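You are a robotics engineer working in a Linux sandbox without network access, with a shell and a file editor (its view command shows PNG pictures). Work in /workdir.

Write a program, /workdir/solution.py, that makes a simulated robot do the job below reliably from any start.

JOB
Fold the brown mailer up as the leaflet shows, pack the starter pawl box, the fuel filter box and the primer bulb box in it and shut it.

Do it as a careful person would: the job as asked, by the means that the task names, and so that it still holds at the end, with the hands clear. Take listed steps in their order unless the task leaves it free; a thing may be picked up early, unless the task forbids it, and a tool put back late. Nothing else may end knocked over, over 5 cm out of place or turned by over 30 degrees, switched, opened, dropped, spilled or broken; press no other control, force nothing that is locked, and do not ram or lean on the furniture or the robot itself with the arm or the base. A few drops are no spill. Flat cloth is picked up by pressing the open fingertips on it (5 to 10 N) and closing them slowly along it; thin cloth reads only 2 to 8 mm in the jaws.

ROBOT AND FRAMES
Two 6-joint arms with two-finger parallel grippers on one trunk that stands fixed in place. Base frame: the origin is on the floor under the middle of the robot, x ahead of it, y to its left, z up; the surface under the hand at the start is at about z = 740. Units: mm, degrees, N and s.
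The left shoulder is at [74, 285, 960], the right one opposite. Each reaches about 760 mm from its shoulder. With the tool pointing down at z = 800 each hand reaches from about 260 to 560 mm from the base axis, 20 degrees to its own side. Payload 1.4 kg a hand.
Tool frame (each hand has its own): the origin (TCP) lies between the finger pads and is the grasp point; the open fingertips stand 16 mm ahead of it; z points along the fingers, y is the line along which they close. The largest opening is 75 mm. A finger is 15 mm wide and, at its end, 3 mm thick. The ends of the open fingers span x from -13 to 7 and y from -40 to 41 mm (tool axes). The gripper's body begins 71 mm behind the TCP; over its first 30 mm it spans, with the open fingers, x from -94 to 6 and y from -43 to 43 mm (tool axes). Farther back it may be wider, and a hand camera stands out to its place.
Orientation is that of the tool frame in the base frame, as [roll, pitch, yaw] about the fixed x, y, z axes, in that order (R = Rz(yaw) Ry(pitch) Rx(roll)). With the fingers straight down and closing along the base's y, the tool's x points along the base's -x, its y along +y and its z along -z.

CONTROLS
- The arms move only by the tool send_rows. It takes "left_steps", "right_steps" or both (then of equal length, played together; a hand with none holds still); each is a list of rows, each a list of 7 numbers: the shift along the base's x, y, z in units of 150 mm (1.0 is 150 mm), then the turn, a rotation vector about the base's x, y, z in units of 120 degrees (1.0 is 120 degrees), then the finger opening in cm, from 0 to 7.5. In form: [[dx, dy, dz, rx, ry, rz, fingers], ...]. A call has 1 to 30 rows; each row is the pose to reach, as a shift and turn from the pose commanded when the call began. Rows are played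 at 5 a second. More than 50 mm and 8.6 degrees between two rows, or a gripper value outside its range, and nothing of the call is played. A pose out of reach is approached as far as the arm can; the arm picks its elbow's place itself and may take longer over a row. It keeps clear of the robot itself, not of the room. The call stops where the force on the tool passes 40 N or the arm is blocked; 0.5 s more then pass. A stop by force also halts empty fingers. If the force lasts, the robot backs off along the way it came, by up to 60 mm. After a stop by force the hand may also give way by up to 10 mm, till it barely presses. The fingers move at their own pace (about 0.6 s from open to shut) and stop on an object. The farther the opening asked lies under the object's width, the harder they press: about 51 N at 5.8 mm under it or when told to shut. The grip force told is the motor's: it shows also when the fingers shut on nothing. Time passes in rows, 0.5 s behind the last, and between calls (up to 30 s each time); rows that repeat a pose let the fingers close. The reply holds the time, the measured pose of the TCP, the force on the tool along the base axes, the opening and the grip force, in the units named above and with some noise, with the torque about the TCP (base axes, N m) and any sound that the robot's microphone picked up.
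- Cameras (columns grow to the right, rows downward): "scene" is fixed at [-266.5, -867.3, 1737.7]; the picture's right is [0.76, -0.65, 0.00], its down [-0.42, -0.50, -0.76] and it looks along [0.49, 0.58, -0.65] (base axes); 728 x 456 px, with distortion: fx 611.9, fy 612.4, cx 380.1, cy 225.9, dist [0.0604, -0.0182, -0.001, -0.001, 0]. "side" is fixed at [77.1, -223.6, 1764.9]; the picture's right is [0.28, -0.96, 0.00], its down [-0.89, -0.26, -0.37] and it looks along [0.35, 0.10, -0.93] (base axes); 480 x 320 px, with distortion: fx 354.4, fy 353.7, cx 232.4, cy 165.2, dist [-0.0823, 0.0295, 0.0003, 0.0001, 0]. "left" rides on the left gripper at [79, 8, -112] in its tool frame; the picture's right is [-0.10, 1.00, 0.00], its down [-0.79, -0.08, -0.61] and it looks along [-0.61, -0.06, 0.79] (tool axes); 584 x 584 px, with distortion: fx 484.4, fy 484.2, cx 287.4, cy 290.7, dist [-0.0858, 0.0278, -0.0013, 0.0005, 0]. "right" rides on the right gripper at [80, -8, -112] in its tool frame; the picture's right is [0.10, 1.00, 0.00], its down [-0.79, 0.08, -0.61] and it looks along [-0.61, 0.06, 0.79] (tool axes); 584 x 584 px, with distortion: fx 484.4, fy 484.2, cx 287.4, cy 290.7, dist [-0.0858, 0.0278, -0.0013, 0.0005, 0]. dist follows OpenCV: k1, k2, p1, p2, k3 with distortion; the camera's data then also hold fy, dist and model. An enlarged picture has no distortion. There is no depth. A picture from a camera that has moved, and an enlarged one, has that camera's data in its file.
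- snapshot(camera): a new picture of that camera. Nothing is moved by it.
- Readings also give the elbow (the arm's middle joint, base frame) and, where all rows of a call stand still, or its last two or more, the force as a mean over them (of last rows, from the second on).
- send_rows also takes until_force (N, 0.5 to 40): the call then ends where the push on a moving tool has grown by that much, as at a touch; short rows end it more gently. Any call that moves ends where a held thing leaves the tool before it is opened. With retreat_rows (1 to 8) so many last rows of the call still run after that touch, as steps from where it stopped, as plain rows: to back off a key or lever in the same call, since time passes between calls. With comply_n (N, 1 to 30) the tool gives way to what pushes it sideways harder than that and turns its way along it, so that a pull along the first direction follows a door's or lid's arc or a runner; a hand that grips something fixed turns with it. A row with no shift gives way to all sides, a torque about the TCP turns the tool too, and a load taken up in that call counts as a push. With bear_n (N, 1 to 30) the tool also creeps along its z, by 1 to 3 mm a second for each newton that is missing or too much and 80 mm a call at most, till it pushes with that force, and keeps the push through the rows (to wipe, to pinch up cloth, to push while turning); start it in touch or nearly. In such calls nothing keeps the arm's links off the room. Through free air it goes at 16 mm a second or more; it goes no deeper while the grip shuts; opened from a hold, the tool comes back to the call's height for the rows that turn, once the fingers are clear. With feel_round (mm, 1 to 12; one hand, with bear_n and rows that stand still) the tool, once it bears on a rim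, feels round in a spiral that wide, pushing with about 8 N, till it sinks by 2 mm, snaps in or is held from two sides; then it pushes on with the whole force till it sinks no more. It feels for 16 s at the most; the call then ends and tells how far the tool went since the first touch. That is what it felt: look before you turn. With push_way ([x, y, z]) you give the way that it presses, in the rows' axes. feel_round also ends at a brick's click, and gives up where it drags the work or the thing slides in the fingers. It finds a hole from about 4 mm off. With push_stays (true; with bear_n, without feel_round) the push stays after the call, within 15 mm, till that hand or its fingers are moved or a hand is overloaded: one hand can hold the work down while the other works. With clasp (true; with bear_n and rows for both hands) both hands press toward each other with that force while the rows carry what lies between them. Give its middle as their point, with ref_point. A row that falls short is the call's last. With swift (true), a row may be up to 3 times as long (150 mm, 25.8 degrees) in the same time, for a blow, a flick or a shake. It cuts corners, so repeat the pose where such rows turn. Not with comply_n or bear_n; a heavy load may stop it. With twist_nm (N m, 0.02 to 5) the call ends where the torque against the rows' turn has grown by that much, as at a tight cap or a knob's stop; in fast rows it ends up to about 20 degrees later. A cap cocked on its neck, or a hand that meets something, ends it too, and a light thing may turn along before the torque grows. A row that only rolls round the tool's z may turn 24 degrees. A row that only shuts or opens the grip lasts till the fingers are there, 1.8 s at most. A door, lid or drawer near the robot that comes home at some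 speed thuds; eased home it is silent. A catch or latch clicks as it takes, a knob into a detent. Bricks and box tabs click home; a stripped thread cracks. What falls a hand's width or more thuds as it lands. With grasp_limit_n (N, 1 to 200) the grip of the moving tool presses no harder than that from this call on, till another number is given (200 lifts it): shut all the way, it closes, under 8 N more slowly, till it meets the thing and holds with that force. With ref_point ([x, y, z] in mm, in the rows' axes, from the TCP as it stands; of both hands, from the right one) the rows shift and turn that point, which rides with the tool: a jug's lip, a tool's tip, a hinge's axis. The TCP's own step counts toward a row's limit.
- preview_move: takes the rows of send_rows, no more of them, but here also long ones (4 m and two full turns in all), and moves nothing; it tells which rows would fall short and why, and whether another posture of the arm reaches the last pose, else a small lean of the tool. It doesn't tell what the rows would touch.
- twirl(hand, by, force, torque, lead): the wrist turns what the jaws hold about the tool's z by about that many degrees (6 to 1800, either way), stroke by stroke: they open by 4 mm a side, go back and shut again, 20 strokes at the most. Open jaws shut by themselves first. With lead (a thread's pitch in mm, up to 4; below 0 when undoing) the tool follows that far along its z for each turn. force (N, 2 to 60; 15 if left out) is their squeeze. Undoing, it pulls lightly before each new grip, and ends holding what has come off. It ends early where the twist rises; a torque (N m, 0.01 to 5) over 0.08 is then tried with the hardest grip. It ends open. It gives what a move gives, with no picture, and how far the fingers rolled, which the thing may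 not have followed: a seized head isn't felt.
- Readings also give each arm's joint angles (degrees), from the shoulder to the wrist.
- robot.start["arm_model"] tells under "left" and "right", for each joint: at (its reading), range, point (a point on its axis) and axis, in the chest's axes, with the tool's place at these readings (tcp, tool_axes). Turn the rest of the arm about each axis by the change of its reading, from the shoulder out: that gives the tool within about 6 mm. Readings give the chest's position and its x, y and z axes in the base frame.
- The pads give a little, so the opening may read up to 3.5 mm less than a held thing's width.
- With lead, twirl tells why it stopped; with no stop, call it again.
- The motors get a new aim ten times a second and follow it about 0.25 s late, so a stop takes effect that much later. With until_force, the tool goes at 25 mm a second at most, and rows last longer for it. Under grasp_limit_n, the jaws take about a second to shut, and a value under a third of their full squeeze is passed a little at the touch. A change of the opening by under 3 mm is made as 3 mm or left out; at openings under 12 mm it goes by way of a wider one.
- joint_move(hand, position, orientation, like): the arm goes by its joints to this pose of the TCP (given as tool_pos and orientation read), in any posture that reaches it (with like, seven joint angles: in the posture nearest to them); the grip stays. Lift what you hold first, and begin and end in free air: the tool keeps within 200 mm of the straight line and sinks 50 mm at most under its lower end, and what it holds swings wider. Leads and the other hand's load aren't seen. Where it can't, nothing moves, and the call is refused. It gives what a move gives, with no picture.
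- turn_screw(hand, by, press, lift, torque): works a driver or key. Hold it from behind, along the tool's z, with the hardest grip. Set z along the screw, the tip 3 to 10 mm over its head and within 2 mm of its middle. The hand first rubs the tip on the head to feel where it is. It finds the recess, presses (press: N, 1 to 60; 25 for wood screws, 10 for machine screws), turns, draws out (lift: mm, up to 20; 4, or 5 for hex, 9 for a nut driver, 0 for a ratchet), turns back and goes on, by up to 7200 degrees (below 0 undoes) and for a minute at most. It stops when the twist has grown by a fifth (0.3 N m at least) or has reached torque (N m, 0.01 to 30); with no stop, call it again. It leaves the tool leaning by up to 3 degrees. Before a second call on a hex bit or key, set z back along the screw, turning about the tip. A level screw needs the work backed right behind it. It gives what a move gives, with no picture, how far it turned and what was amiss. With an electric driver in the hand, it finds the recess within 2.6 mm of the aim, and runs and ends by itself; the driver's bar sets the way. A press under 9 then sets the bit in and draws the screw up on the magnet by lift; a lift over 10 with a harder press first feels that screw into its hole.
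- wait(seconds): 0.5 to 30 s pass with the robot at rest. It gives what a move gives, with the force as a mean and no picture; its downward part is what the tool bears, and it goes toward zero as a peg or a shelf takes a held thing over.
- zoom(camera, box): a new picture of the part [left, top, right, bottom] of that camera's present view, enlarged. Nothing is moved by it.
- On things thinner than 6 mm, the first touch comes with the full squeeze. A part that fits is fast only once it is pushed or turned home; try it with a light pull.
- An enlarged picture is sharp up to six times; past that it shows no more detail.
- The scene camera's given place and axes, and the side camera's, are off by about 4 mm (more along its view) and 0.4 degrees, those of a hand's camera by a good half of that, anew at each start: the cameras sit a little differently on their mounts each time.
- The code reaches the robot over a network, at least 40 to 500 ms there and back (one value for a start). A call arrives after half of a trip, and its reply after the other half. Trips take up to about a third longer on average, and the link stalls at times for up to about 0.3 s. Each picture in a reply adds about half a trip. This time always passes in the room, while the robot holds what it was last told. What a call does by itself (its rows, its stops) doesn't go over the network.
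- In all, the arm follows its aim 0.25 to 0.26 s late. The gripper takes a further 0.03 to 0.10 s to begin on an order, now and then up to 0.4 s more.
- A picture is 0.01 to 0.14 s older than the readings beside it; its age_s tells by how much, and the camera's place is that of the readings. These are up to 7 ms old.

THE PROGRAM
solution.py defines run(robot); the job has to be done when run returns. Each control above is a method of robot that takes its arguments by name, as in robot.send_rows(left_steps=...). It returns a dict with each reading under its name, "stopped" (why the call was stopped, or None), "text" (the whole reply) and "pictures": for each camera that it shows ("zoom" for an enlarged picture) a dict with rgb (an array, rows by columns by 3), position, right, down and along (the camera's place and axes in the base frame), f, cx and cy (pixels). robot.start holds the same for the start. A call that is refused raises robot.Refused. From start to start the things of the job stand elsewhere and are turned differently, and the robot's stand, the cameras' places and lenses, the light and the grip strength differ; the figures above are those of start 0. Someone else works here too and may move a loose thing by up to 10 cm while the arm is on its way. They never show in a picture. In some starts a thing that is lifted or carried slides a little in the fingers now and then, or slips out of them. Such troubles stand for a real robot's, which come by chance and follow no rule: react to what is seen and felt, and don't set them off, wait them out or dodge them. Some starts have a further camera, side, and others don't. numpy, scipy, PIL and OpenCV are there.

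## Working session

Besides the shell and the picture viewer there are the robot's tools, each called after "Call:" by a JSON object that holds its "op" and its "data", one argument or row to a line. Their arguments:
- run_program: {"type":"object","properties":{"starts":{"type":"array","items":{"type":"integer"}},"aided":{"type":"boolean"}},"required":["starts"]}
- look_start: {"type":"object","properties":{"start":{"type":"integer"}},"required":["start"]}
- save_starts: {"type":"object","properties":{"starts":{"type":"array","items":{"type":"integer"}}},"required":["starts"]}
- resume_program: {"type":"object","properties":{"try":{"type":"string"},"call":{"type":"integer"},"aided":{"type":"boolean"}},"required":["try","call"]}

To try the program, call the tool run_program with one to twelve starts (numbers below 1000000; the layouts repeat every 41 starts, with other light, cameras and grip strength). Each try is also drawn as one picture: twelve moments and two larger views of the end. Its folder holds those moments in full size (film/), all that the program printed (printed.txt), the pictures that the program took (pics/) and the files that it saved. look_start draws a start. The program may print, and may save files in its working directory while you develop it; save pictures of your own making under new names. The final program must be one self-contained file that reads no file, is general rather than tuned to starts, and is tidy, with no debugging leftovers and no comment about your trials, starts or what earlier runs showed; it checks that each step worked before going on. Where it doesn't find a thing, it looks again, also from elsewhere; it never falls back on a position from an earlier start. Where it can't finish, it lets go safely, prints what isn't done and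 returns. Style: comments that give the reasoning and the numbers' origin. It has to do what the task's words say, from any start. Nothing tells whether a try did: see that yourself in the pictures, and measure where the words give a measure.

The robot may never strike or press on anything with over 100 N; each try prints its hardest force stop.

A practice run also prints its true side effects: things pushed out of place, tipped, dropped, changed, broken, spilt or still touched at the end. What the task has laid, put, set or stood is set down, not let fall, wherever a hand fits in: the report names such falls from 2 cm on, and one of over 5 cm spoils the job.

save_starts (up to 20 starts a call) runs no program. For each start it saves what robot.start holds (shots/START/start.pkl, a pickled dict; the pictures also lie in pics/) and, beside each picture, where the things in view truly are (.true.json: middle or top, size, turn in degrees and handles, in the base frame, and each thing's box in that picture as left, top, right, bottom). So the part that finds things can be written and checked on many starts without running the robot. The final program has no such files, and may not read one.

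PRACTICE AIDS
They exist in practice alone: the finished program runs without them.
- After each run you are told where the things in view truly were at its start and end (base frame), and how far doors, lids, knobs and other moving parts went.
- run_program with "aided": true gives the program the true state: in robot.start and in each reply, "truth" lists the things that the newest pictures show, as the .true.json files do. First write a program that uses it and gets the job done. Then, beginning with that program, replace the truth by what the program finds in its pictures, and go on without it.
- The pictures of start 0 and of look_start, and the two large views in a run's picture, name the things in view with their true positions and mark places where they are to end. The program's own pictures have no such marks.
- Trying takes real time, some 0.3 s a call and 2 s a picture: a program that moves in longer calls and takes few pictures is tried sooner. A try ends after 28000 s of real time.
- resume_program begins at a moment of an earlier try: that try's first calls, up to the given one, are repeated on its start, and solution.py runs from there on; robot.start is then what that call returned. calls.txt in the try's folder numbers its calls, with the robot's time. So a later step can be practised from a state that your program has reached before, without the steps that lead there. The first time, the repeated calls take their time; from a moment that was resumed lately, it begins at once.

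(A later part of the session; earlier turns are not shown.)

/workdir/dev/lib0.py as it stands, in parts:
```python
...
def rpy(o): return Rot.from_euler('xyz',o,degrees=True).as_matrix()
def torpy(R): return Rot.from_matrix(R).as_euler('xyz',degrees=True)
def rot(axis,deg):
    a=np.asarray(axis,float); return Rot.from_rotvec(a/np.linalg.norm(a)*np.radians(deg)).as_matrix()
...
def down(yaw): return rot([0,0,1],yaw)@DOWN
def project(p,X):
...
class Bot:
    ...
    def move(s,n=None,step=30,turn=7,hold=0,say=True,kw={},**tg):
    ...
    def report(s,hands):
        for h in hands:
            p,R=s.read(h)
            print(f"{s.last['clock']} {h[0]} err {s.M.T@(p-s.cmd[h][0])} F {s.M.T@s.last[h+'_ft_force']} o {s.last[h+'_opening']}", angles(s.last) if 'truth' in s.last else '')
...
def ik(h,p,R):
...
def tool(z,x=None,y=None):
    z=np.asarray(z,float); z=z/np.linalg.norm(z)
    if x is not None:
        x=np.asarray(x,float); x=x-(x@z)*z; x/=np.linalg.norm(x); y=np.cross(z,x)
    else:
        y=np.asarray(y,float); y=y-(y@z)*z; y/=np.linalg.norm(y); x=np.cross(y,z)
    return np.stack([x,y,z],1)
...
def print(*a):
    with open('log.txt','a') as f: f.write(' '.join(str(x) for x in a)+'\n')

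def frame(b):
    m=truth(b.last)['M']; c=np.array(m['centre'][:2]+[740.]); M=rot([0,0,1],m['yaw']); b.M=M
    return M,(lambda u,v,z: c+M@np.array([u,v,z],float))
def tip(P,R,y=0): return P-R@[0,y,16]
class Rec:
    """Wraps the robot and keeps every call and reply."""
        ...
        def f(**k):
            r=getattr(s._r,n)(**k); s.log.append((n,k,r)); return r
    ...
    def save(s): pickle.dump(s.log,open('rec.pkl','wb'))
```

View /workdir/start0/pics/000_scene.png

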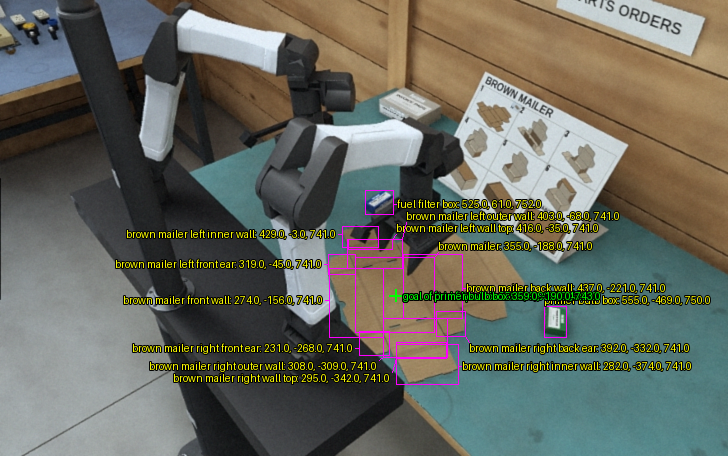

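```bash
cd /workdir; python3 dev/cal1.py 012_start19 012_start14 > /tmp/cal.txt; cut -c1-200 /tmp/cal.txt | awk 'NR%4==1'; cat /tmp/e.py; python3 -c "
import pickle,json
s=pickle.load(open('shots/19/start.pkl','rb'))
print(s.keys()); print(json.dumps(s['arm_model']['right'])[:1500])"
```

```text
l 838 898 0.34 dp [ 9.7  1.1 -2.4] dr [ 6.8  3.9 -4.3] tool [3.8 1.9 7.9] q [ 45.  30. 112.  35. 124. -89.] qe [-0.3 -0.8  0.   0.3 -0.6  0.4]
l 450 493 0.11 dp [ 7.3  7.3 -4.3] dr [ 5.5  1.9 -5. ] tool [1.9 3.4 6.6] q [ 36.  41.  74.  48. 102. -54.] qe [-0.3 -0.9  0.5  0.5  0.5  0.3]
l 843 1118 0.33 dp [6.8 8.3 6. ] dr [ 2.   4.3 -5.5] tool [-2.2  2.2  6.5] q [ 30.  45.  86.  66. 107.  25.] qe [ 0.1 -0.7  0.3 -0.6 -0.6 -0.4]
l 913 923 0.13 dp [-2.6  5.3 -2. ] dr [ 1.2  0.6 -5.5] tool [-3.   0.4  4.8] q [11. 57. 50. 81. 71. 46.] qe [ 0.  -1.1  1.3 -1.1  0.8 -0.6]
r 1264 1265 0.15 dp [ 6.8 -5.3 -0.5] dr [-2.7 -0.8  2.6] tool [ 0.7  2.8 -2.5] q [ 34.  37.  82.  62.  88. -58.] qe [-0.1 -0.4  0.4 -0.6  0.3  0.3]
r 1074 1117 0.28 dp [ 5.6 -2.3  3.3] dr [-3.   0.1  2.6] tool [ 0.7  2.3 -3.2] q [ 35.  38.  80.  59. 110. -53.] qe [ 0.3 -1.2  1.2 -0.7 -0.4 -0.3]
r 975 1013 0.35 dp [-0.1 -5.2 -0.9] dr [-3.2  0.2  2.3] tool [ 2.7 -0.2 -2.8] q [ 32.  41.  91.  44. 105.  30.] qe [-0.3  0.4  0.2  0.2 -0.5  0.4]
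r 880 913 0.27 dp [ 3.9 -6.3 -3.9] dr [-2.8 -1.1  2.5] tool [ 1.7  2.8 -2.2] q [ 35.  62.  40.  78.  76. -34.] qe [-0.3 -0.7  0.  -0.2  0.2  0.2]
l 1230 1324 0.28 dp [6.8 5.1 0.8] dr [2.6 0.6 0.2] tool [1.9 1.4 1.1] q [ 49.  47.  81.  51. 124. -83.] qe [-0.3 -1.1  1.  -0.4 -0.5  0.3]
l 850 1461 0.16 dp [2.7 7.  3.9] dr [ 1.7  0.8 -0.3] tool [-1.2  1.5 -0. ] q [28. 49. 82. 64. 89.  3.] qe [ 0.3 -1.   1.  -0.8 -0.5 -0.5]
l 831 1119 0.17 dp [8.3 8.2 3.4] dr [1.8 1.1 0.1] tool [1.4 1.6 0.5] q [ 44.  35. 108.  40. 109. -56.] qe [-0.2 -1.   1.2 -0.8 -0.4 -0.4]
l 541 611 0.22 dp [-0.6 10.5 -6.1] dr [2.6 0.8 0.4] tool [-1.9 -2.   0.4] q [ 47.  38.  97.  31. 104. 110.] qe [-0.4 -0.6 -0.   0.6 -0.7 -0.4]
r 1319 1323 0.21 dp [-2.3 -1.  -5.3] dr [ 2.  -1.5 -2.4] tool [-0.6 -1.7  3. ] q [ 42.  44.  98.  59. 116. -26.] qe [-0.2 -0.7  0.5 -0.3 -0.7  0.6]
r 1080 1082 0.17 dp [-1.9  1.7 -0.7] dr [ 1.8 -0.7 -1.7] tool [-0.4 -1.6  2. ] q [ 30.  34. 105.  37. 100. -27.] qe [ 0.1 -0.3 -0.4  0.6 -0.7  0.4]
r 805 900 0.13 dp [-0.3  0.  -0.7] dr [ 1.  -0.4 -2. ] tool [ 0.2 -1.5  1.7] q [ 32.  38.  86.  59.  76. -37.] qe [-0.1  0.4  0.4 -0.1  0.6  0.7]
r 431 432 0.13 dp [-0.5 -0.7 -6.3] dr [ 1.7 -0.4 -2.4] tool [-0.5 -1.7  2.4] q [ 58.  55.  66.  78. 103. -31.] qe [-0.4 -0.6  0.1 -0.3  0.4 -0.6]
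def run(robot):
    robot=Rec(robot)
    b=Bot(robot)
    M,W=frame(b)
    park={'left':([250,400,950],down(20),75),'right':([250,-400,950],down(-20),75)}
    b.move(**park,say=0)
    robot.snapshot(camera='scene')
    for u,v in ((-130,0),(130,0),(0,200),(0,-30)): b.zoom('scene',W(u,v,0),62)
    rng=np.random.default_rng(0)
    for h,sg in (('left',-1),('right',1)):
        n=0
        while n<16:
            P=W(sg*rng.uniform(-30,190),rng.uniform(-110,110),rng.uniform(25,140))
            z=np.array([rng.uniform(-.6,.6),rng.uniform(-.7,.7),-1]); yaw=np.radians(rng.uniform(-100,100)+sg*35)
            R=tool(z,x=[-np.cos(yaw),-np.sin(yaw),0]); q=ik(h,P+[0,0,16],R)
            if q is None or not(abs(q[3])<82 and abs(q[5])<110 and q[2]>40): continue
            C=P+R@[80,0,-128]
            if C[0]<230 or C[2]<810 or (P+R@[-44,0,-200])[0]<230: continue
            al=R@[-.61,0,.79]; hit=C+al*(740-C[2])/al[2]; loc=M.T@(hit-W(0,0,0))
            if al[2]>-0.55 or abs(loc[0])>200 or not -110<loc[1]<200: continue
            b.move(**{h:(P+[0,0,16],R,75 if n%2 else 20)},hold=1,say=0)
            robot.log.append(('cmd',{h:b.cmd[h]},{}))
            robot.snapshot(camera=h); n+=1
        b.move(**{h:park[h]},say=0)
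    robot.save()
dict_keys(['stopped', 'text', 'clock', 'left_tool_pos', 'left_orientation', 'left_ft_force', 'left_wrist_torque', 'left_opening', 'left_grip_force', 'left_joint angles', 'left_elbow', 'right_tool_pos', 'right_orientation', 'right_ft_force', 'right_wrist_torque', 'right_opening', 'right_grip_force', 'right_joint angles', 'right_elbow', 'chest position', 'chest axes', 'pictures', 'arm_model'])
{"at": [31.5, 16.46, 0.0, 83.77, 79.08, 89.51, 31.49], "range": [[-148.0, 173.0], [-88.0, 118.0], [0.0, 0.0], [2.0, 175.0], [-88.0, 88.0], [2.0, 178.0], [-118.0, 118.0]], "point": [[60.0, -300.0, -40.9], [77.0, -289.5, 0.0], [77.0, -289.5, 0.0], [140.8, -250.4, 253.2], [355.5, -118.9, 268.7], [389.9, -97.8, 195.2], [356.4, -118.0, 159.4]], "axis": [[0.0, 0.0, 1.0], [-0.5225, 0.8526, 0.0], [0.0, 0.0, 0.0], [-0.5225, 0.8526, 0.0], [-0.5225, 0.8526, 0.0], [-0.8526, -0.5225, -0.0119], [0.0057, 0.0135, -0.9999]], "slides": [false, false, false, false, false, false, false], "tcp": [313.2, -116.2, 28.2], "tool_axes": [[-1.0, -0.0003, -0.0057], [-0.0003, 0.9999, 0.0135], [0.0057, 0.0135, -0.9999]]}
```

```bash
cd /workdir; cat > dev/kin.py <<'E'
import numpy as np
from scipy.spatial.transform import Rotation as Rot
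Z=np.array([0,0,1.])
def internal(h,q):
    sg=1 if h=='left' else -1
    q=np.asarray(q,float)
    if len(q)==7: q=q[[0,1,3,4,5,6]]
    return np.radians([-sg*q[0],q[1],q[2],q[3],sg*(q[4]-90),-sg*q[5]])
def fk(h,t,full=False):
    sg=1 if h=='left' else -1
    e=np.array([np.cos(t[0]),np.sin(t[0]),0]); n=np.array([-e[1],e[0],0])
    dr=lambda a: np.sin(a)*e+np.cos(a)*Z
    B=np.array([60,300*sg,960.]); S=B+20*e; E=S+264*dr(t[1]); J=E+245*dr(t[1]+t[2])+60*dr(t[1]+t[2]-np.pi/2)
    d=dr(t[1]+t[2]+t[3]); W=J+74*d; z=np.cos(t[4])*d+np.sin(t[4])*n; x0=np.cross(n,d)
    x=np.cos(t[5])*x0+np.sin(t[5])*np.cross(z,x0); R=np.stack([x,np.cross(z,x),z],1); P=W+44*x+166.3*z
    if full: return P,R,[B,S,E,J,W,W],[Z,n,n,n,np.cross(d,n),z]
    return P,R
E
cat > dev/cal2.py <<'E'
import sys; sys.path.insert(0,'/workdir/dev')
from vis import *
from kin import *
from builtins import print
np.set_printoptions(precision=2)
D=pickle.load(open('dev/cal.pkl','rb'))
for run in sorted(set(d['run'] for d in D)):
  for h in ('left','right'):
    S=[d for d in D if d['run']==run and d['h']==h]
    e=[fk(h,internal(h,d['q']))[0]-d['tp'] for d in S]; print(run,h,len(S),'fk-read',np.abs(e).max(0))
    def grav(t):
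        P,R,pts,ax=fk(h,t,True); ms=[(1.2,(pts[1]+pts[2])/2,1),(1.0,(pts[2]+pts[3])/2,2),(.4,pts[4],3),(.9,P+R@[-35,0,-100],5)]
        return np.array([sum(np.cross(p-pts[i],-9.81*m*Z)@ax[i]/1000 for m,p,k in ms if k>=i) for i in range(6)])
    for d in S: d['t']=internal(h,d['q']); d['g']=grav(d['t'])
    for name,use in (('off',[]),('off+mount',[1]),('off+mount+grav',[1,2]),('+blank',[1,2,3])):
        def res(x,out=False):
            o=[];raw=[]
            for d in S:
                t=d['t']+np.radians(x[:6])+(np.radians(x[12:18])*d['g'] if 2 in use else 0)
                P,R=fk(h,t); P0,R0=fk(h,d['t']); mc=R0.T@(d['C']-P0); mR=R0.T@d['R']
                if 1 in use: mc=mc+x[6:9]; mR=Rot.from_rotvec(np.radians(x[9:12])).as_matrix()@mR
                c=d['c']+(x[18:21] if 3 in use else 0); M=d['M']@(rot(Z,x[21]) if 3 in use else np.eye(3))
                C=M.T@(P+R@mc-c); Rc=M.T@R@mR; f=d['f']; piv=np.array([0,0,150.])
                r=np.r_[C+Rc@piv-f['C']-f['R']@piv,Rot.from_matrix(Rc@f['R'].T).as_rotvec()]
                cov=f['cov']+np.diag([.3**2]*3+[np.radians(.1)**2]*3)
                o.append(np.linalg.solve(np.linalg.cholesky(cov),r)); raw.append(np.r_[r[:3],np.degrees(r[3:])])
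            if out: return np.array(raw)
            return np.r_[np.concatenate(o),x/np.r_[[3]*6,[1.5]*3,[.3]*3,[1]*6,[1]*3,.3]]
        s=least_squares(res,np.zeros(22),loss='soft_l1'); r=res(s.x,True)
        print('  ',name,'rms',np.sqrt((r**2).mean(0)),'cost',round(s.cost),'\n      x',s.x[:6],s.x[6:12],s.x[12:18],s.x[18:])
E
python3 dev/cal2.py
```

```text
012_start14 left 16 fk-read [0.61 0.57 0.51]
   off rms [3.38 3.21 1.54 0.34 0.74 0.29] cost 332 
      x [ 0.44  1.66 -2.34  3.12  1.44  0.29] [0. 0. 0. 0. 0. 0.] [0. 0. 0. 0. 0. 0.] [0. 0. 0. 0.]
   off+mount rms [2.85 1.7  1.43 0.35 0.58 0.25] cost 249 
      x [ 0.57  1.86 -2.15  2.58  1.03  0.55] [ 2.34  2.3  -2.72 -0.01  0.07 -0.13] [0. 0. 0. 0. 0. 0.] [0. 0. 0. 0.]
   off+mount+grav rms [2.62 0.86 1.15 0.2  0.57 0.24] cost 177 
      x [ 0.57  2.35 -3.12  2.72  0.93  0.54] [ 2.37  2.27 -0.4  -0.08  0.11 -0.12] [-0.   -0.1   0.25  0.88 -0.   -0.38] [0. 0. 0. 0.]
   +blank rms [1.11 0.59 0.8  0.23 0.39 0.19] cost 100 
      x [-0.36 -1.69  0.89  1.48  1.05 -0.41] [ 1.09  3.62  1.63  0.15 -0.04 -0.14] [ 0.    0.06  0.28  0.52  0.95 -0.31] [-13.2    2.52   0.02   0.1 ]
012_start14 right 16 fk-read [0.84 0.37 0.41]
   off rms [1.43 1.22 1.2  0.25 0.23 0.25] cost 143 
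      x [-0.49 -0.93  1.67 -2.11  1.02  1.41] [0. 0. 0. 0. 0. 0.] [0. 0. 0. 0. 0. 0.] [0. 0. 0. 0.]
   off+mount rms [1.11 0.9  1.03 0.3  0.25 0.24] cost 114 
      x [-0.49 -0.84  1.89 -2.32  1.15  1.38] [-1.15 -0.02 -1.54  0.14 -0.05  0.03] [0. 0. 0. 0. 0. 0.] [0. 0. 0. 0.]
   off+mount+grav rms [1.06 0.73 0.7  0.26 0.23 0.19] cost 88 
      x [-0.53 -2.83  1.92 -1.74  1.17  1.38] [-1.4  -0.05  1.7   0.16  0.22  0.03] [ 0.    0.16 -0.01  0.87  1.82  0.08] [0. 0. 0. 0.]
   +blank rms [1.06 0.74 0.7  0.3  0.26 0.18] cost 86 
      x [-0.53 -3.51  2.33 -1.67  1.21  1.45] [-1.39 -0.11  2.06  0.15  0.2   0.03] [-0.    0.21 -0.04  0.91  2.03  0.06] [-1.03 -0.48  0.62 -0.09]
012_start19 left 16 fk-read [0.46 0.47 0.35]
   off rms [3.88 2.48 2.65 0.32 0.64 0.19] cost 384 
      x [ 0.64  2.31 -2.74  3.27  1.38  6.35] [0. 0. 0. 0. 0. 0.] [0. 0. 0. 0. 0. 0.] [0. 0. 0. 0.]
   off+mount rms [3.11 2.6  2.83 0.3  0.58 0.21] cost 350 
      x [ 0.48  2.5  -3.16  3.43  1.7   6.19] [ 0.97 -0.2  -0.71  0.39  0.2   0.07] [0. 0. 0. 0. 0. 0.] [0. 0. 0. 0.]
   off+mount+grav rms [2.77 2.31 1.87 0.2  0.53 0.24] cost 269 
      x [ 0.47  4.16 -4.1   3.99  1.49  6.09] [ 1.59 -0.64  0.24 -0.09  0.14  0.1 ] [-0.   -0.19  0.1   1.03 -0.42 -0.03] [0. 0. 0. 0.]
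   +blank rms [1.13 1.22 1.2  0.4  0.36 0.18] cost 131 
      x [ 0.45 -1.94  1.16  2.84  1.62  6.33] [-0.48  0.99  2.18  0.18  0.   -0.05] [-0.    0.08  0.12  0.73  1.57 -0.12] [-15.48   9.87   2.85  -0.09]
012_start19 right 16 fk-read [0.59 0.5  0.47]
   off rms [3.98 2.05 2.   0.36 0.35 0.21] cost 327 
      x [ 0.43  1.32 -1.64  1.42 -2.64 -2.32] [0. 0. 0. 0. 0. 0.] [0. 0. 0. 0. 0. 0.] [0. 0. 0. 0.]
   off+mount rms [3.02 1.81 1.97 0.43 0.45 0.24] cost 256 
      x [ 0.49  1.38 -1.46  0.9  -2.56 -2.31] [ 1.96 -0.5  -1.79 -0.15  0.35  0.02] [0. 0. 0. 0. 0. 0.] [0. 0. 0. 0.]
   off+mount+grav rms [2.59 1.66 1.47 0.25 0.47 0.23] cost 209 
      x [ 0.59  2.29 -2.32  1.26 -2.55 -2.12] [ 2.41 -0.59 -0.13  0.06  0.34  0.03] [-0.   -0.1   0.13  0.76 -0.34 -1.15] [0. 0. 0. 0.]
   +blank rms [1.23 1.03 1.35 0.38 0.31 0.19] cost 144 
      x [ 0.69 -2.59  1.67  0.69 -2.53 -2.06] [ 2.89 -1.06  2.26  0.05  0.27  0.05] [ 0.    0.11  0.04  0.78  0.98 -0.95] [-9.61 -5.96  3.4   0.01]
```

```bash
cd /workdir; cat > dev/cal3.py <<'E'
import sys; sys.path.insert(0,'/workdir/dev')
from vis import *
from kin import *
from builtins import print
np.set_printoptions(precision=2)
D=pickle.load(open('dev/cal.pkl','rb'))
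def grav(h,t):
    P,R,pts,ax=fk(h,t,True); ms=[(1.2,(pts[1]+pts[2])/2,1),(1.0,(pts[2]+pts[3])/2,2),(.4,pts[4],3),(.9,P+R@[-35,0,-100],5)]
    return np.array([sum(np.cross(p-pts[i],-9.81*m*Z)@ax[i]/1000 for m,p,k in ms if k>=i) for i in range(6)])
sets=[]
for run in sorted(set(d['run'] for d in D)):
  for h in ('left','right'):
    S=[d for d in D if d['run']==run and d['h']==h]
    Y=[];G={};W=[]
    for d in S:
        t=internal(h,d['q']); P,R,pts,ax=fk(h,t,True); f=d['f']; M=d['M']; piv=np.array([0,0,150.])
        Ct=d['c']+M@f['C']; Rt=M@f['R']; X=d['C']+d['R']@piv
        y=np.r_[Ct+Rt@piv-X,Rot.from_matrix(Rt@d['R'].T).as_rotvec()]
        MM=np.kron(np.eye(2),M); cov=MM@f['cov']@MM.T+np.diag([.3**2]*3+[np.radians(.1)**2]*3)
        Wi=np.linalg.inv(np.linalg.cholesky(cov)); Y.append(y); W.append(Wi)
        tw=lambda a,p: np.radians(1)*np.r_[np.cross(a,X-p),a]
        J=np.stack([tw(ax[i],pts[i]) for i in range(6)],1); g=grav(h,t); qe=np.degrees(t-internal(h,ik(h,*d['cmd'])))
        tr=lambda A: np.vstack([A,np.zeros_like(A)])
        un=lambda v: v/np.linalg.norm(v)
        e=np.array([np.cos(t[0]),np.sin(t[0]),0])
        cols=dict(off=(J,3),mt=(tr(R),2),mr=(np.stack([tw(R[:,i],d['C']) for i in range(3)],1),.3),grav=(J*g,1),bt=(tr(np.eye(3)),10),
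          br=(np.stack([tw(a,pts[0]) for a in np.eye(3)[:2]],1),2),gain=(J*t,2),sin=(np.hstack([J*np.sin(t),J*np.cos(t)]),2),sin2=(np.hstack([J*np.sin(2*t),J*np.cos(2*t)]),1),
          fric=(J*np.sign(qe),.5),gsign=(J*np.tanh(g/.1),.5),links=(tr(np.stack([e,un(pts[2]-pts[1]),un(pts[3]-pts[2]),un(pts[4]-pts[3])],1)),5),
          tcprot=(np.stack([tw(R[:,i],P) for i in range(3)],1),3),tcprotb=(np.stack([tw(a,P) for a in np.eye(3)],1),3),
          rad=(tr(np.stack([e,np.cross(Z,e)],1)),10))
        for k,v in cols.items(): G.setdefault(k,[[],v[1]])[0].append(v[0])
    sets.append((run,h,np.array(Y),np.array(W),{k:(np.array(v[0]),v[1]) for k,v in G.items()}))
def fit(keys,show=False):
    tot=0
    for run,h,Y,W,G in sets:
        A=np.concatenate([G[k][0]*G[k][1] for k in keys],2); WA=(W@A).reshape(-1,A.shape[2]); y=np.einsum('nij,nj->ni',W,Y).ravel()
        H=WA.T@WA+np.eye(A.shape[2]); x=np.linalg.solve(H,WA.T@y); c=((WA@x-y)**2).sum()+x@x; tot+=c+np.linalg.slogdet(H)[1]
        if show:
            r=Y-A@x; r[:,3:]*=57.3; print(run,h,'chi',round(c),'rms',np.sqrt((r**2).mean(0))); i=0
            for k in keys: n=G[k][0].shape[2]; print('    ',k,x[i:i+n]*G[k][1]); i+=n
    return tot
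keys=['off','mt','mr']
for it in range(5):
    sc={k:round(fit(keys+[k])) for k in sets[0][4] if k not in keys}; print(keys,round(fit(keys)),sorted(sc.items(),key=lambda x:x[1]))
    keys.append(min(sc,key=sc.get))
fit(keys[:6],True)
E
python3 dev/cal3.py
```

```text
['off', 'mt', 'mr'] 8196 [('bt', 2797), ('sin', 2932), ('sin2', 2950), ('gain', 3288), ('links', 5069), ('br', 5304), ('fric', 5449), ('grav', 5557), ('rad', 5651), ('gsign', 6666), ('tcprotb', 7642), ('tcprot', 8227)]
['off', 'mt', 'mr', 'bt'] 2797 [('sin', 1852), ('sin2', 1866), ('br', 1958), ('gain', 2018), ('fric', 2046), ('links', 2105), ('rad', 2226), ('grav', 2233), ('tcprotb', 2451), ('gsign', 2559), ('tcprot', 2834)]
['off', 'mt', 'mr', 'bt', 'sin'] 1852 [('br', 1526), ('fric', 1622), ('tcprotb', 1766), ('links', 1797), ('gsign', 1812), ('grav', 1814), ('sin2', 1824), ('rad', 1837), ('gain', 1866), ('tcprot', 1889)]
['off', 'mt', 'mr', 'bt', 'sin', 'br'] 1526 [('fric', 1239), ('grav', 1472), ('links', 1473), ('gsign', 1500), ('sin2', 1504), ('gain', 1532), ('tcprotb', 1535), ('rad', 1535), ('tcprot', 1563)]
['off', 'mt', 'mr', 'bt', 'sin', 'br', 'fric'] 1239 [('grav', 1200), ('links', 1205), ('gsign', 1229), ('rad', 1251), ('tcprotb', 1255), ('gain', 1256), ('sin2', 1259), ('tcprot', 1277)]
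012_start14 left chi 185 rms [0.71 0.99 0.53 0.39 0.23 0.15]
     off [-1.2  -1.6   2.21  1.45  2.87 -0.62]
     mt [ 1.19  3.38 -0.94]
     mr [ 0.07 -0.23 -0.17]
     bt [13.65 -1.7  -5.65]
     sin [-0.71  0.57 -0.65 -0.13 -0.72 -0.07  0.35  0.85  0.83  1.32 -2.27  0.3 ]
     br [ 0.01 -0.94]
012_start14 right chi 172 rms [0.59 0.78 0.38 0.19 0.28 0.17]
     off [-0.64 -1.27  0.75 -1.68  1.58  1.49]
     mt [-1.61 -0.07 -1.17]
     mr [0.24 0.07 0.02]
     bt [-2.48 -2.18 -3.06]
     sin [-0.38  0.71  0.24 -0.49 -0.44  0.07  0.53  0.89  0.69  1.12  0.06 -0.  ]
     br [-0.08 -0.94]
012_start19 left chi 188 rms [0.53 0.81 0.6  0.3  0.23 0.16]
     off [ 1.31 -0.07  0.37  2.85  2.48  5.95]
     mt [-1.19  1.19 -3.58]
     mr [ 0.04 -0.24  0.01]
     bt [11.44 -7.41 -7.12]
     sin [-0.45 -0.1  -0.22 -0.04 -0.3   0.13 -1.31  0.97  0.7   1.04 -1.61  0.2 ]
     br [ 0.27 -0.98]
012_start19 right chi 305 rms [0.84 0.72 0.79 0.28 0.27 0.14]
     off [ 3.88 -5.18  3.15  0.27 -3.24 -1.76]
     mt [ 2.55 -1.59  0.28]
     mr [0.01 0.03 0.04]
     bt [10.64  4.83 -7.13]
     sin [-2.24  3.06 -1.39 -0.12 -1.    0.09 -2.13  3.98  0.75  1.23  0.98  0.05]
     br [ 0.42 -1.48]
```

```bash
cd /workdir; cat > dev/kp.py <<'E'
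import sys; sys.path.insert(0,'/workdir/dev')
from vis import *
from kin import *
from builtins import print
np.set_printoptions(precision=2)
for run in ('012_start19','012_start14'):
  L=pickle.load(open(f'runs/{run}/rec.pkl','rb'))
  D={'left':[],'right':[]}; prev={}
  for n,k,r in L:
    if 'clock' in r and n!='snapshot' and n!='zoom':
        last=r
    if n=='cmd':
        h=list(k)[0]; t=internal(h,last[h+'_joint angles']); P,R,pts,ax=fk(h,t,True)
        J=np.stack([np.r_[np.cross(a,P-p)/1000,a] for p,a in zip(pts,ax)],1)
        tau=J.T@np.r_[last[h+'_ft_force'],last[h+'_wrist_torque']]; e=internal(h,ik(h,*k[h]))-t
        D[h].append((tau,e,t-prev.get(h,t),t)); prev[h]=t
  for h in D:
    T,E,V,Q=[np.array(x) for x in zip(*D[h])]
    print(run,h)
    for j in range(6):
        A=np.c_[E[:,j],np.ones(len(E))]; c=np.linalg.lstsq(A,-T[:,j],rcond=None)[0]
        s=np.sign(V[1:,j]); e=np.degrees(E[1:,j])
        print('  J',j+1,'kp',c,'res',np.std(A@c+T[:,j]).round(3),'up',np.sort(e[s>0]).round(1),'down',np.sort(e[s<0]).round(1))
E
python3 dev/kp.py
```

```text
012_start19 left
  J 1 kp [30.9  0.2] res 0.284 up [0.  0.1 0.1 0.2 0.2 0.2 0.3 0.3 0.4] down [-0.4 -0.3 -0.3 -0.3 -0.2 -0.2]
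  J 2 kp [-10.93  -0.11] res 0.282 up [-0.5  0.6  0.7  0.7  0.7  0.9  1.   1.   1.1] down [-1.1 -1.  -0.9 -0.9 -0.8 -0.8]
  J 3 kp [73.52 -0.15] res 0.566 up [-0.1  0.1  0.2  0.3  0.5  0.6  0.7] down [-1.3 -1.  -0.5 -0.4 -0.4 -0.3 -0.   0.3]
  J 4 kp [-25.3   -0.22] res 0.546 up [-0.8  0.4  0.6  0.6  0.9  0.9  1.   1.1] down [-0.9 -0.8 -0.8 -0.6 -0.5 -0.5 -0.4]
  J 5 kp [0.08 0.05] res 0.085 up [-0.7 -0.5  0.5  0.5  0.5  0.6] down [-0.8 -0.7 -0.7 -0.6 -0.6 -0.6 -0.5 -0.4  0.6]
  J 6 kp [2.68 0.  ] res 0.089 up [-0.6  0.1  0.3  0.4  0.5  0.5  0.8] down [-0.8 -0.7 -0.6 -0.5 -0.5 -0.4 -0.4 -0.4]
012_start19 right
  J 1 kp [14.52  0.13] res 0.352 up [0.1 0.1 0.2 0.3 0.3 0.3 0.5] down [-0.4 -0.4 -0.3 -0.3 -0.3 -0.   0.2]
  J 2 kp [-13.08   0.01] res 0.388 up [-1.6 -1.6  0.7  0.7  0.9  1.1  1.2  1.3] down [-1.  -0.9 -0.8 -0.4 -0.1  0.1  0.2]
  J 3 kp [50.83 -0.01] res 0.624 up [-0.4 -0.4 -0.2 -0.2 -0.2  0.1  0.3  0.6] down [-1.2 -1.2 -0.7 -0.5 -0.   1.3  2. ]
  J 4 kp [-42.01  -0.04] res 0.551 up [-1.4 -1.3 -0.2  0.2  0.2  0.4  0.7  0.8  0.8] down [-0.5 -0.4 -0.3 -0.2 -0.1  0.6]
  J 5 kp [2.21 0.04] res 0.095 up [0.2 0.4 0.4 0.4 0.5 0.6 0.6 0.7] down [-0.8 -0.5 -0.5 -0.4 -0.4 -0.3 -0.3]
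  J 6 kp [ 1.43 -0.06] res 0.09 up [0.2 0.3 0.4 0.4 0.5 0.5 0.7] down [-0.8 -0.5 -0.4 -0.4 -0.4 -0.2 -0.2  0. ]
012_start14 left
  J 1 kp [59.87  0.01] res 0.277 up [-0.2  0.2  0.3  0.3  0.3  0.3] down [-0.4 -0.4 -0.4 -0.4 -0.3 -0.2 -0.2  0.2]
  J 2 kp [-6.82 -0.05] res 0.306 up [-1.1 -0.7  0.6  0.8  0.9  1.   1.   1.   1.1] down [-1.4 -1.1 -1.  -0.9 -0.8 -0.8]
  J 3 kp [49.77  0.06] res 0.553 up [0.  0.  0.2 0.2 0.6 0.7 1. ] down [-1.2 -1.1 -1.  -0.6  0.1  0.3  0.3  0.5]
  J 4 kp [-33.66  -0.03] res 0.448 up [-1.1 -0.5  0.4  0.5  0.8  0.8  1.1] down [-0.9 -0.8 -0.6 -0.6 -0.4 -0.3 -0.3  0. ]
  J 5 kp [-2.6  -0.02] res 0.15 up [-0.7  0.4  0.4  0.5  0.5  0.7  0.7] down [-0.7 -0.7 -0.7 -0.6 -0.6 -0.6 -0.5  0.7]
  J 6 kp [ 2.43 -0.01] res 0.103 up [0.3 0.4 0.4 0.5 0.5 0.8] down [-0.6 -0.5 -0.5 -0.5 -0.4 -0.4 -0.4 -0.3 -0.1]
012_start14 right
  J 1 kp [18.26  0.03] res 0.218 up [-0.2  0.1  0.2  0.2  0.3  0.3  0.4  0.6] down [-0.5 -0.4 -0.3 -0.3 -0.1 -0.1 -0.1]
  J 2 kp [-1.71 -0.02] res 0.343 up [0.4 0.6 0.6 0.7 1. ] down [-1.1 -1.  -0.8 -0.8 -0.7 -0.6 -0.4  0.3  0.5  0.7]
  J 3 kp [42.26 -0.01] res 0.683 up [-0.8 -0.4  0.4  0.4  0.5  0.6  0.7  0.9] down [-0.9 -0.8 -0.8 -0.4 -0.1  0.5  0.6]
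  J 4 kp [-29.59  -0.01] res 0.514 up [-0.   0.2  0.3  0.5  0.6  0.6  0.7] down [-1.2 -0.8 -0.6 -0.6 -0.4 -0.3  0.1  0.9]
  J 5 kp [ 2.78 -0.05] res 0.093 up [0.4 0.5 0.5 0.5 0.6 0.6 0.7 0.8] down [-0.9 -0.7 -0.6 -0.5 -0.5 -0.5 -0.4]
  J 6 kp [-0.39 -0.01] res 0.065 up [0.3 0.3 0.4 0.4 0.4 0.6 0.6 0.6 0.8] down [-0.7 -0.7 -0.5 -0.4 -0.4 -0.3]
```

```bash
cd /workdir; python3 - <<'E'
import sys; sys.path.insert(0,'dev')
from vis import *
from builtins import print
ims=[]
for run in ('012_start19','012_start14'):
  L=pickle.load(open(f'runs/{run}/rec.pkl','rb')); k0=0
  for n,k,r in L:
    if 'clock' in r: last=r
    if n=='snapshot' and k['camera']!='scene':
        k0+=1
        if k0 not in (2,18): continue
        h=k['camera']; p=r['pictures'][h]; tR=rpy(last[h+'_orientation']); tp=np.array(last[h+'_tool_pos']); o=last[h+'_opening']
        im=p['rgb'][:,:,::-1].copy()
        for s in (-1,1):
            for x in (-4,4):
                c=project(p,tp+tR@[x,s*o/2,16]); cv2.circle(im,tuple(c.round().astype(int)),1,(0,0,255),-1)
        ims.append(im[200:])
cv2.imwrite('/tmp/m.png',np.vstack([np.hstack(ims[:2]),np.hstack(ims[2:])]))
E
```

```text
(no output)
```

View /tmp/m.png

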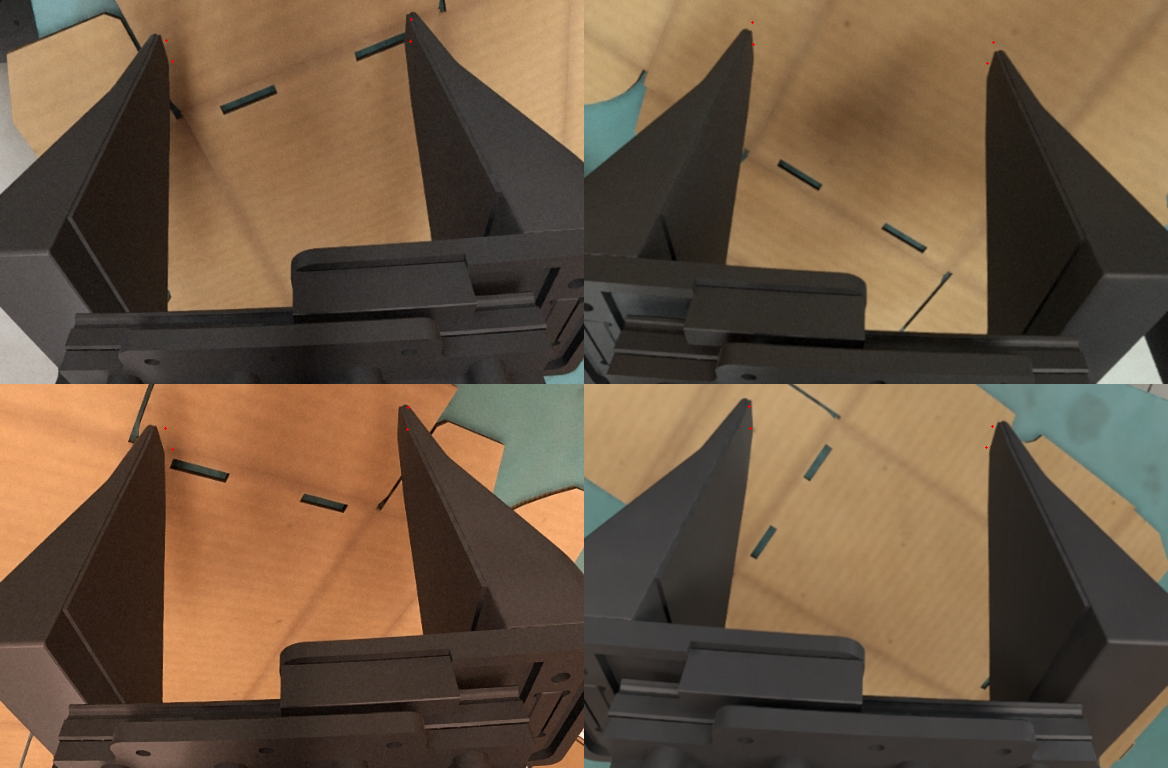

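```bash
cd /workdir; cat > /tmp/e.py <<'E'
def run(robot):
    robot=Rec(robot)
    b=Bot(robot)
    M,W=frame(b)
    park={'left':([250,400,950],down(20),75),'right':([250,-400,950],down(-20),75)}
    for h in park:
        b.last=robot.joint_move(hand=h,position=park[h][0],orientation=[float(x) for x in torpy(park[h][1])]); b.cmd[h]=(np.array(park[h][0],float),park[h][1])
        print(b.last['text'][:100].replace('\n',';')); b.report([h])
    rng=np.random.default_rng(1)
    for h,sg in (('left',1),('right',-1)):
        n=0
        while n<28:
            P=W(rng.uniform(-260,260),rng.uniform(-200,260),rng.uniform(30,170))
            if (P[1]-W(0,0,0)[1])*sg<-60: continue
            z=np.array([rng.uniform(-.7,1.3),rng.uniform(-1.5,1.5),-1]); yaw=np.radians(rng.uniform(-140,140)-sg*35)
            R=tool(z,x=[-np.cos(yaw),-np.sin(yaw),0]); q=ik(h,P+[0,0,16],R)
            if q is None or not(abs(q[3])<84 and abs(q[5])<112 and q[2]>35 and q[0]<62): continue
            C=P+R@[80,0,-128]
            if C[0]<230 or C[2]<810 or (P+R@[-44,0,-200])[0]<230 or (P+R@[-94,0,-70])[2]<790: continue
            al=R@[-.61,0,.79]; hit=C+al*(740-C[2])/al[2]; loc=M.T@(hit-W(0,0,0))
            if al[2]>-0.55 or abs(loc[0])>170 or not -90<loc[1]<200: continue
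            b.move(**{h:(P+[0,0,16],R,75)},hold=1,say=0)
            robot.log.append(('cmd',{h:b.cmd[h]},{}))
            robot.snapshot(camera=h); n+=1
        for z,x in (([0,0,-1],[-1,0,0]),([.5,0,-1],[0,sg,0]),([0,-.6*sg,-1],[-1,0,0])):
            R=tool(z,x=x); P=W(0,0,0)+[0,0,3]
            b.move(**{h:(tip(P+[0,0,60],R),R,0)},say=0)
            for d in ((0,0,10),(0,0,-15),(0,0,-30),(0,0,-45),(15,0,-40),(-15,0,-40),(0,15,-40),(0,-15,-40),(0,0,-30),(0,0,-15),(0,0,40)):
                b.move(**{h:(tip(P+d,R),R,0)},hold=2,say=0,step=12); robot.log.append(('press',{h:b.cmd[h]},{}))
        b.move(**{h:park[h]},say=0)
    robot.save()
E
cat dev/lib0.py /tmp/e.py > solution.py
```

```text
(no output)
```

Call:
{"op": "run_program", "data": {
  "starts": [19,16,14],
  "aided": true
}}

```text
start 19: the program ran to its end; ended at 314 s after 188 calls; force stops 0; side effects: none; picture: runs/013_start19/film.png
truly, at the start (base frame, mm): brown mailer middle [396.0, 21.0, 741.0], turned -69.0 degrees; starter pawl box middle [591.0, 289.0, 751.0], turned 116.0 degrees; brown mailer inside top [400.0, 22.0, 743.0], turned -69.0 degrees; fuel filter box middle [448.0, 266.0, 752.0], turned 152.0 degrees; primer bulb box middle [362.0, -325.0, 750.0], turned 146.0 degrees; brown mailer right front ear middle [357.0, -122.0, 741.0], turned to -0.0 degrees (shut 90.0, open 0.0); brown mailer front wall middle [314.0, -10.0, 741.0], turned to 0.0 degrees (shut 90.0, open 0.0); brown mailer right outer wall middle [442.0, -101.0, 741.0], turned to -0.0 degrees (shut 90.0, open 0.0); brown mailer right wall top middle [454.0, -133.0, 741.0], turned to 0.0 degrees (shut 90.0, open 0.0); brown mailer right inner wall middle [466.0, -165.0, 741.0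], turned to 0.0 degrees (shut 90.0, open 0.0); brown mailer right back ear middle [519.0, -61.0, 741.0], turned to 0.0 degrees (shut 90.0, open 0.0); brown mailer left front ear middle [273.0, 103.0, 741.0], turned to -0.0 degrees (shut 90.0, open 0.0); brown mailer back wall middle [478.0, 52.0, 741.0], turned to -0.0 degrees (shut 90.0, open 0.0); brown mailer left outer wall middle [350.0, 143.0, 741.0], turned to -0.0 degrees (shut 90.0, open 0.0); brown mailer left inner wall middle [326.0, 207.0, 741.0], turned to 0.0 degrees (shut 90.0, open 0.0); brown mailer left wall top middle [338.0, 175.0, 741.0], turned to 0.0 degrees (shut 90.0, open 0.0)
truly, at the end (base frame, mm): brown mailer middle [435.0, 17.0, 742.0], turned -69.0 degrees; starter pawl box middle [591.0, 289.0, 751.0], turned 116.0 degrees; brown mailer inside top [439.0, 19.0, 743.0], turned -69.0 degrees; fuel filter box middle [448.0, 266.0, 752.0], turned 152.0 degrees; primer bulb box middle [362.0, -325.0, 750.0], turned 146.0 degrees; brown mailer left inner wall middle [364.0, 203.0, 742.0], turned to -0.0 degrees (shut 90.0, open 0.0); brown mailer left wall top middle [376.0, 171.0, 742.0], turned to -0.0 degrees (shut 90.0, open 0.0); brown mailer left outer wall middle [388.0, 139.0, 742.0], turned to 0.0 degrees (shut 90.0, open 0.0); brown mailer left front ear middle [311.0, 98.0, 742.0], turned to 0.0 degrees (shut 90.0, open 0.0); brown mailer right front ear middle [397.0, -126.0, 742.0], turned to 0.0 degrees (shut 90.0, open 0.0); brown mailer left back ear middle [473.0, 160.0, 742.0], turned to 0.0 degrees (shut 90.0, open 0.0); brown mailer right inner wall middle [506.0, -168.0, 742.0], turned to -0.0 degrees (shut 90.0, open 0.0); brown mailer right wall top middle [494.0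, -136.0, 742.0], turned to 0.0 degrees (shut 90.0, open 0.0); brown mailer right outer wall middle [482.0, -104.0, 742.0], turned to 0.0 degrees (shut 90.0, open 0.0); brown mailer left lid wing middle [559.0, 183.0, 742.0], turned to 0.0 degrees (shut 90.0, open 0.0); brown mailer front wall middle [353.0, -14.0, 742.0], turned to 0.0 degrees (shut 90.0, open 0.0)
truly, parts that move: brown mailer right front ear turns from 90 (shut) to 0 (open) degrees: -0 at the start, -0 to -0 on the way, 0 at the end; brown mailer front wall turns from 90 (shut) to 0 (open) degrees: 0 at the start, 0 to 0.1 on the way, 0 at the end; brown mailer right outer wall turns from 90 (shut) to 0 (open) degrees: -0 at the start, -0 to -0 on the way, 0 at the end; brown mailer right wall top turns from 90 (shut) to 0 (open) degrees: 0 at the start, 0 to 0 on the way, 0 at the end; brown mailer right inner wall turns from 90 (shut) to 0 (open) degrees: 0 at the start, 0 to 0 on the way, -0 at the end; brown mailer right back ear turns from 90 (shut) to 0 (open) degrees: 0 at the start, 0 to 0 on the way, 0 at the end; brown mailer left front ear turns from 90 (shut) to 0 (open) degrees: -0 at the start, -0 to -0 on the way, 0 at the end; brown mailer back wall turns from 90 (shut) to 0 (open) degrees: -0 at the start, -0 to -0 on the way, 0 at the end

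start 16: the program ran to its end; ended at 320 s after 188 calls; force stops 0; side effects: none; picture: runs/013_start16/film.png
truly, at the start (base frame, mm): brown mailer middle [407.0, 54.0, 741.0], turned -63.0 degrees; starter pawl box middle [263.0, 379.0, 751.0], turned 56.0 degrees; brown mailer inside top [411.0, 56.0, 743.0], turned -63.0 degrees; fuel filter box middle [509.0, 362.0, 752.0], turned -143.0 degrees; primer bulb box middle [317.0, -345.0, 750.0], turned -48.0 degrees; brown mailer front wall middle [329.0, 14.0, 741.0], turned to 0.0 degrees (shut 90.0, open 0.0); brown mailer right front ear middle [384.0, -92.0, 741.0], turned to -0.0 degrees (shut 90.0, open 0.0); brown mailer left inner wall middle [317.0, 232.0, 741.0], turned to 0.0 degrees (shut 90.0, open 0.0); brown mailer left wall top middle [332.0, 201.0, 741.0], turned to 0.0 degrees (shut 90.0, open 0.0); brown mailer left outer wall middle [348.0, 170.0, 741.0], turned to -0.0 degrees (shut 90.0, open 0.0); brown mailer left front ear middle [275.0, 122.0, 741.0], turned to -0.0 degrees (shut 90.0, open 0.0); brown mailer right outer wall middle [466.0, -62.0, 741.0], turned to -0.0 degrees (shut 90.0, open 0.0); brown mailer left back ear middle [430.0, 200.0, 741.0], turned to 0.0 degrees (shut 90.0, open 0.0); brown mailer right wall top middle [482.0, -93.0, 741.0], turned to 0.0 degrees (shut 90.0, open 0.0); brown mailer right inner wall middle [498.0, -123.0, 741.0], turned to 0.0 degrees (shut 90.0, open 0.0); brown mailer left lid wing middle [513.0, 232.0, 741.0], turned to 0.0 degrees (shut 90.0, open 0.0)
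truly, at the end (base frame, mm): brown mailer middle [450.0, 57.0, 742.0], turned -62.0 degrees; starter pawl box middle [263.0, 379.0, 751.0], turned 56.0 degrees; brown mailer inside top [453.0, 59.0, 743.0], turned -62.0 degrees; fuel filter box middle [509.0, 362.0, 752.0], turned -143.0 degrees; primer bulb box middle [317.0, -345.0, 750.0], turned -48.0 degrees; brown mailer left inner wall middle [356.0, 232.0, 742.0], turned to 0.0 degrees (shut 90.0, open 0.0); brown mailer left wall top middle [372.0, 202.0, 742.0], turned to 0.0 degrees (shut 90.0, open 0.0); brown mailer left outer wall middle [389.0, 171.0, 742.0], turned to 0.0 degrees (shut 90.0, open 0.0); brown mailer left front ear middle [317.0, 122.0, 742.0], turned to 0.0 degrees (shut 90.0, open 0.0); brown mailer left back ear middle [470.0, 203.0, 742.0], turned to 0.0 degrees (shut 90.0, open 0.0); brown mailer left lid wing middle [552.0, 236.0, 742.0], turned to 0.0 degrees (shut 90.0, open 0.0); brown mailer right front ear middle [430.0, -90.0, 742.0], turned to 0.0 degrees (shut 90.0, open 0.0); brown mailer right inner wall middle [544.0, -119.0, 742.0], turned to -0.0 degrees (shut 90.0, open 0.0)
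truly, parts that move: brown mailer front wall turns from 90 (shut) to 0 (open) degrees: 0 at the start, 0 to 0 on the way, 0 at the end; brown mailer right front ear turns from 90 (shut) to 0 (open) degrees: -0 at the start, -0 to -0 on the way, 0 at the end; brown mailer left inner wall turns from 90 (shut) to 0 (open) degrees: 0 at the start, 0 to 0 on the way, 0 at the end; brown mailer left wall top turns from 90 (shut) to 0 (open) degrees: 0 at the start, 0 to 0 on the way, 0 at the end; brown mailer left outer wall turns from 90 (shut) to 0 (open) degrees: -0 at the start, -0 to -0 on the way, 0 at the end; brown mailer left front ear turns from 90 (shut) to 0 (open) degrees: -0 at the start, -0 to -0 on the way, 0 at the end; brown mailer right outer wall turns from 90 (shut) to 0 (open) degrees: -0 at the start, -0 to -0 on the way, 0 at the end; brown mailer left back ear turns from 90 (shut) to 0 (open) degrees: 0 at the start, 0 to 0 on the way, 0 at the end

start 14: the program ran to its end; ended at 343 s after 188 calls; force stops 0; side effects: none; picture: runs/013_start14/film.png
truly, at the start (base frame, mm): brown mailer middle [367.0, -37.0, 741.0], turned -107.0 degrees; starter pawl box middle [370.0, 252.0, 751.0], turned -119.0 degrees; brown mailer inside top [371.0, -39.0, 743.0], turned -107.0 degrees; fuel filter box middle [599.0, 109.0, 752.0], turned 109.0 degrees; primer bulb box middle [275.0, -325.0, 750.0], turned 48.0 degrees; brown mailer right outer wall middle [329.0, -162.0, 741.0], turned to -0.0 degrees (shut 90.0, open 0.0); brown mailer right wall top middle [319.0, -195.0, 741.0], turned to 0.0 degrees (shut 90.0, open 0.0); brown mailer right back ear middle [415.0, -177.0, 741.0], turned to 0.0 degrees (shut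 90.0, open 0.0); brown mailer right inner wall middle [309.0, -228.0, 741.0], turned to 0.0 degrees (shut 90.0, open 0.0); brown mailer right front ear middle [249.0, -127.0, 741.0], turned to -0.0 degrees (shut 90.0, open 0.0); brown mailer back wall middle [451.0, -63.0, 741.0], turned to -0.0 degrees (shut 90.0, open 0.0); brown mailer right lid wing middle [502.0, -194.0, 741.0], turned to 0.0 degrees (shut 90.0, open 0.0); brown mailer front wall middle [283.0, -12.0, 741.0], turned to 0.0 degrees (shut 90.0, open 0.0); brown mailer left front ear middle [319.0, 103.0, 741.0], turned to -0.0 degrees (shut 90.0, open 0.0); brown mailer lid middle [534.0, -88.0, 741.0], turned to -0.0 degrees (shut 90.0, open 0.0); brown mailer left wall top middle [415.0, 120.0, 741.0], turned to 0.0 degrees (shut 90.0, open 0.0)
truly, at the end (base frame, mm): brown mailer middle [398.0, -40.0, 742.0], turned -107.0 degrees; starter pawl box middle [370.0, 252.0, 751.0], turned -119.0 degrees; brown mailer inside top [401.0, -41.0, 743.0], turned -107.0 degrees; fuel filter box middle [658.0, 143.0, 752.0], turned 104.0 degrees; primer bulb box middle [275.0, -325.0, 750.0], turned 48.0 degrees; brown mailer right inner wall middle [340.0, -231.0, 742.0], turned to -0.0 degrees (shut 90.0, open 0.0); brown mailer right wall top middle [350.0, -198.0, 742.0], turned to -0.0 degrees (shut 90.0, open 0.0); brown mailer right outer wall middle [360.0, -165.0, 742.0], turned to 0.0 degrees (shut 90.0, open 0.0); brown mailer right front ear middle [280.0, -130.0, 742.0], turned to 0.0 degrees (shut 90.0, open 0.0); brown mailer right back ear middle [446.0, -180.0, 742.0], turned to 0.0 degrees (shut 90.0, open 0.0); brown mailer left front ear middle [349.0, 100.0, 742.0], turned to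 0.0 degrees (shut 90.0, open 0.0); brown mailer left inner wall middle [455.0, 150.0, 742.0], turned to -0.0 degrees (shut 90.0, open 0.0); brown mailer right lid wing middle [533.0, -197.0, 742.0], turned to 0.0 degrees (shut 90.0, open 0.0); brown mailer left wall top middle [445.0, 117.0, 742.0], turned to -0.0 degrees (shut 90.0, open 0.0); brown mailer left outer wall middle [435.0, 84.0, 742.0], turned to 0.0 degrees (shut 90.0, open 0.0); brown mailer front wall middle [314.0, -15.0, 742.0], turned to 0.0 degrees (shut 90.0, open 0.0)
truly, parts that move: brown mailer right outer wall turns from 90 (shut) to 0 (open) degrees: -0 at the start, -0 to -0 on the way, 0 at the end; brown mailer right wall top turns from 90 (shut) to 0 (open) degrees: 0 at the start, 0 to 0 on the way, -0 at the end; brown mailer right back ear turns from 90 (shut) to 0 (open) degrees: 0 at the start, 0 to 0 on the way, 0 at the end; brown mailer right inner wall turns from 90 (shut) to 0 (open) degrees: 0 at the start, 0 to 0 on the way, -0 at the end; brown mailer right front ear turns from 90 (shut) to 0 (open) degrees: -0 at the start, -0 to -0 on the way, 0 at the end; brown mailer back wall turns from 90 (shut) to 0 (open) degrees: -0 at the start, -0 to -0 on the way, -0 at the end; brown mailer right lid wing turns from 90 (shut) to 0 (open) degrees: 0 at the start, 0 to 0 on the way, 0 at the end; brown mailer front wall turns from 90 (shut) to 0 (open) degrees: 0 at the start, 0 to 0 on the way, 0 at the end
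```

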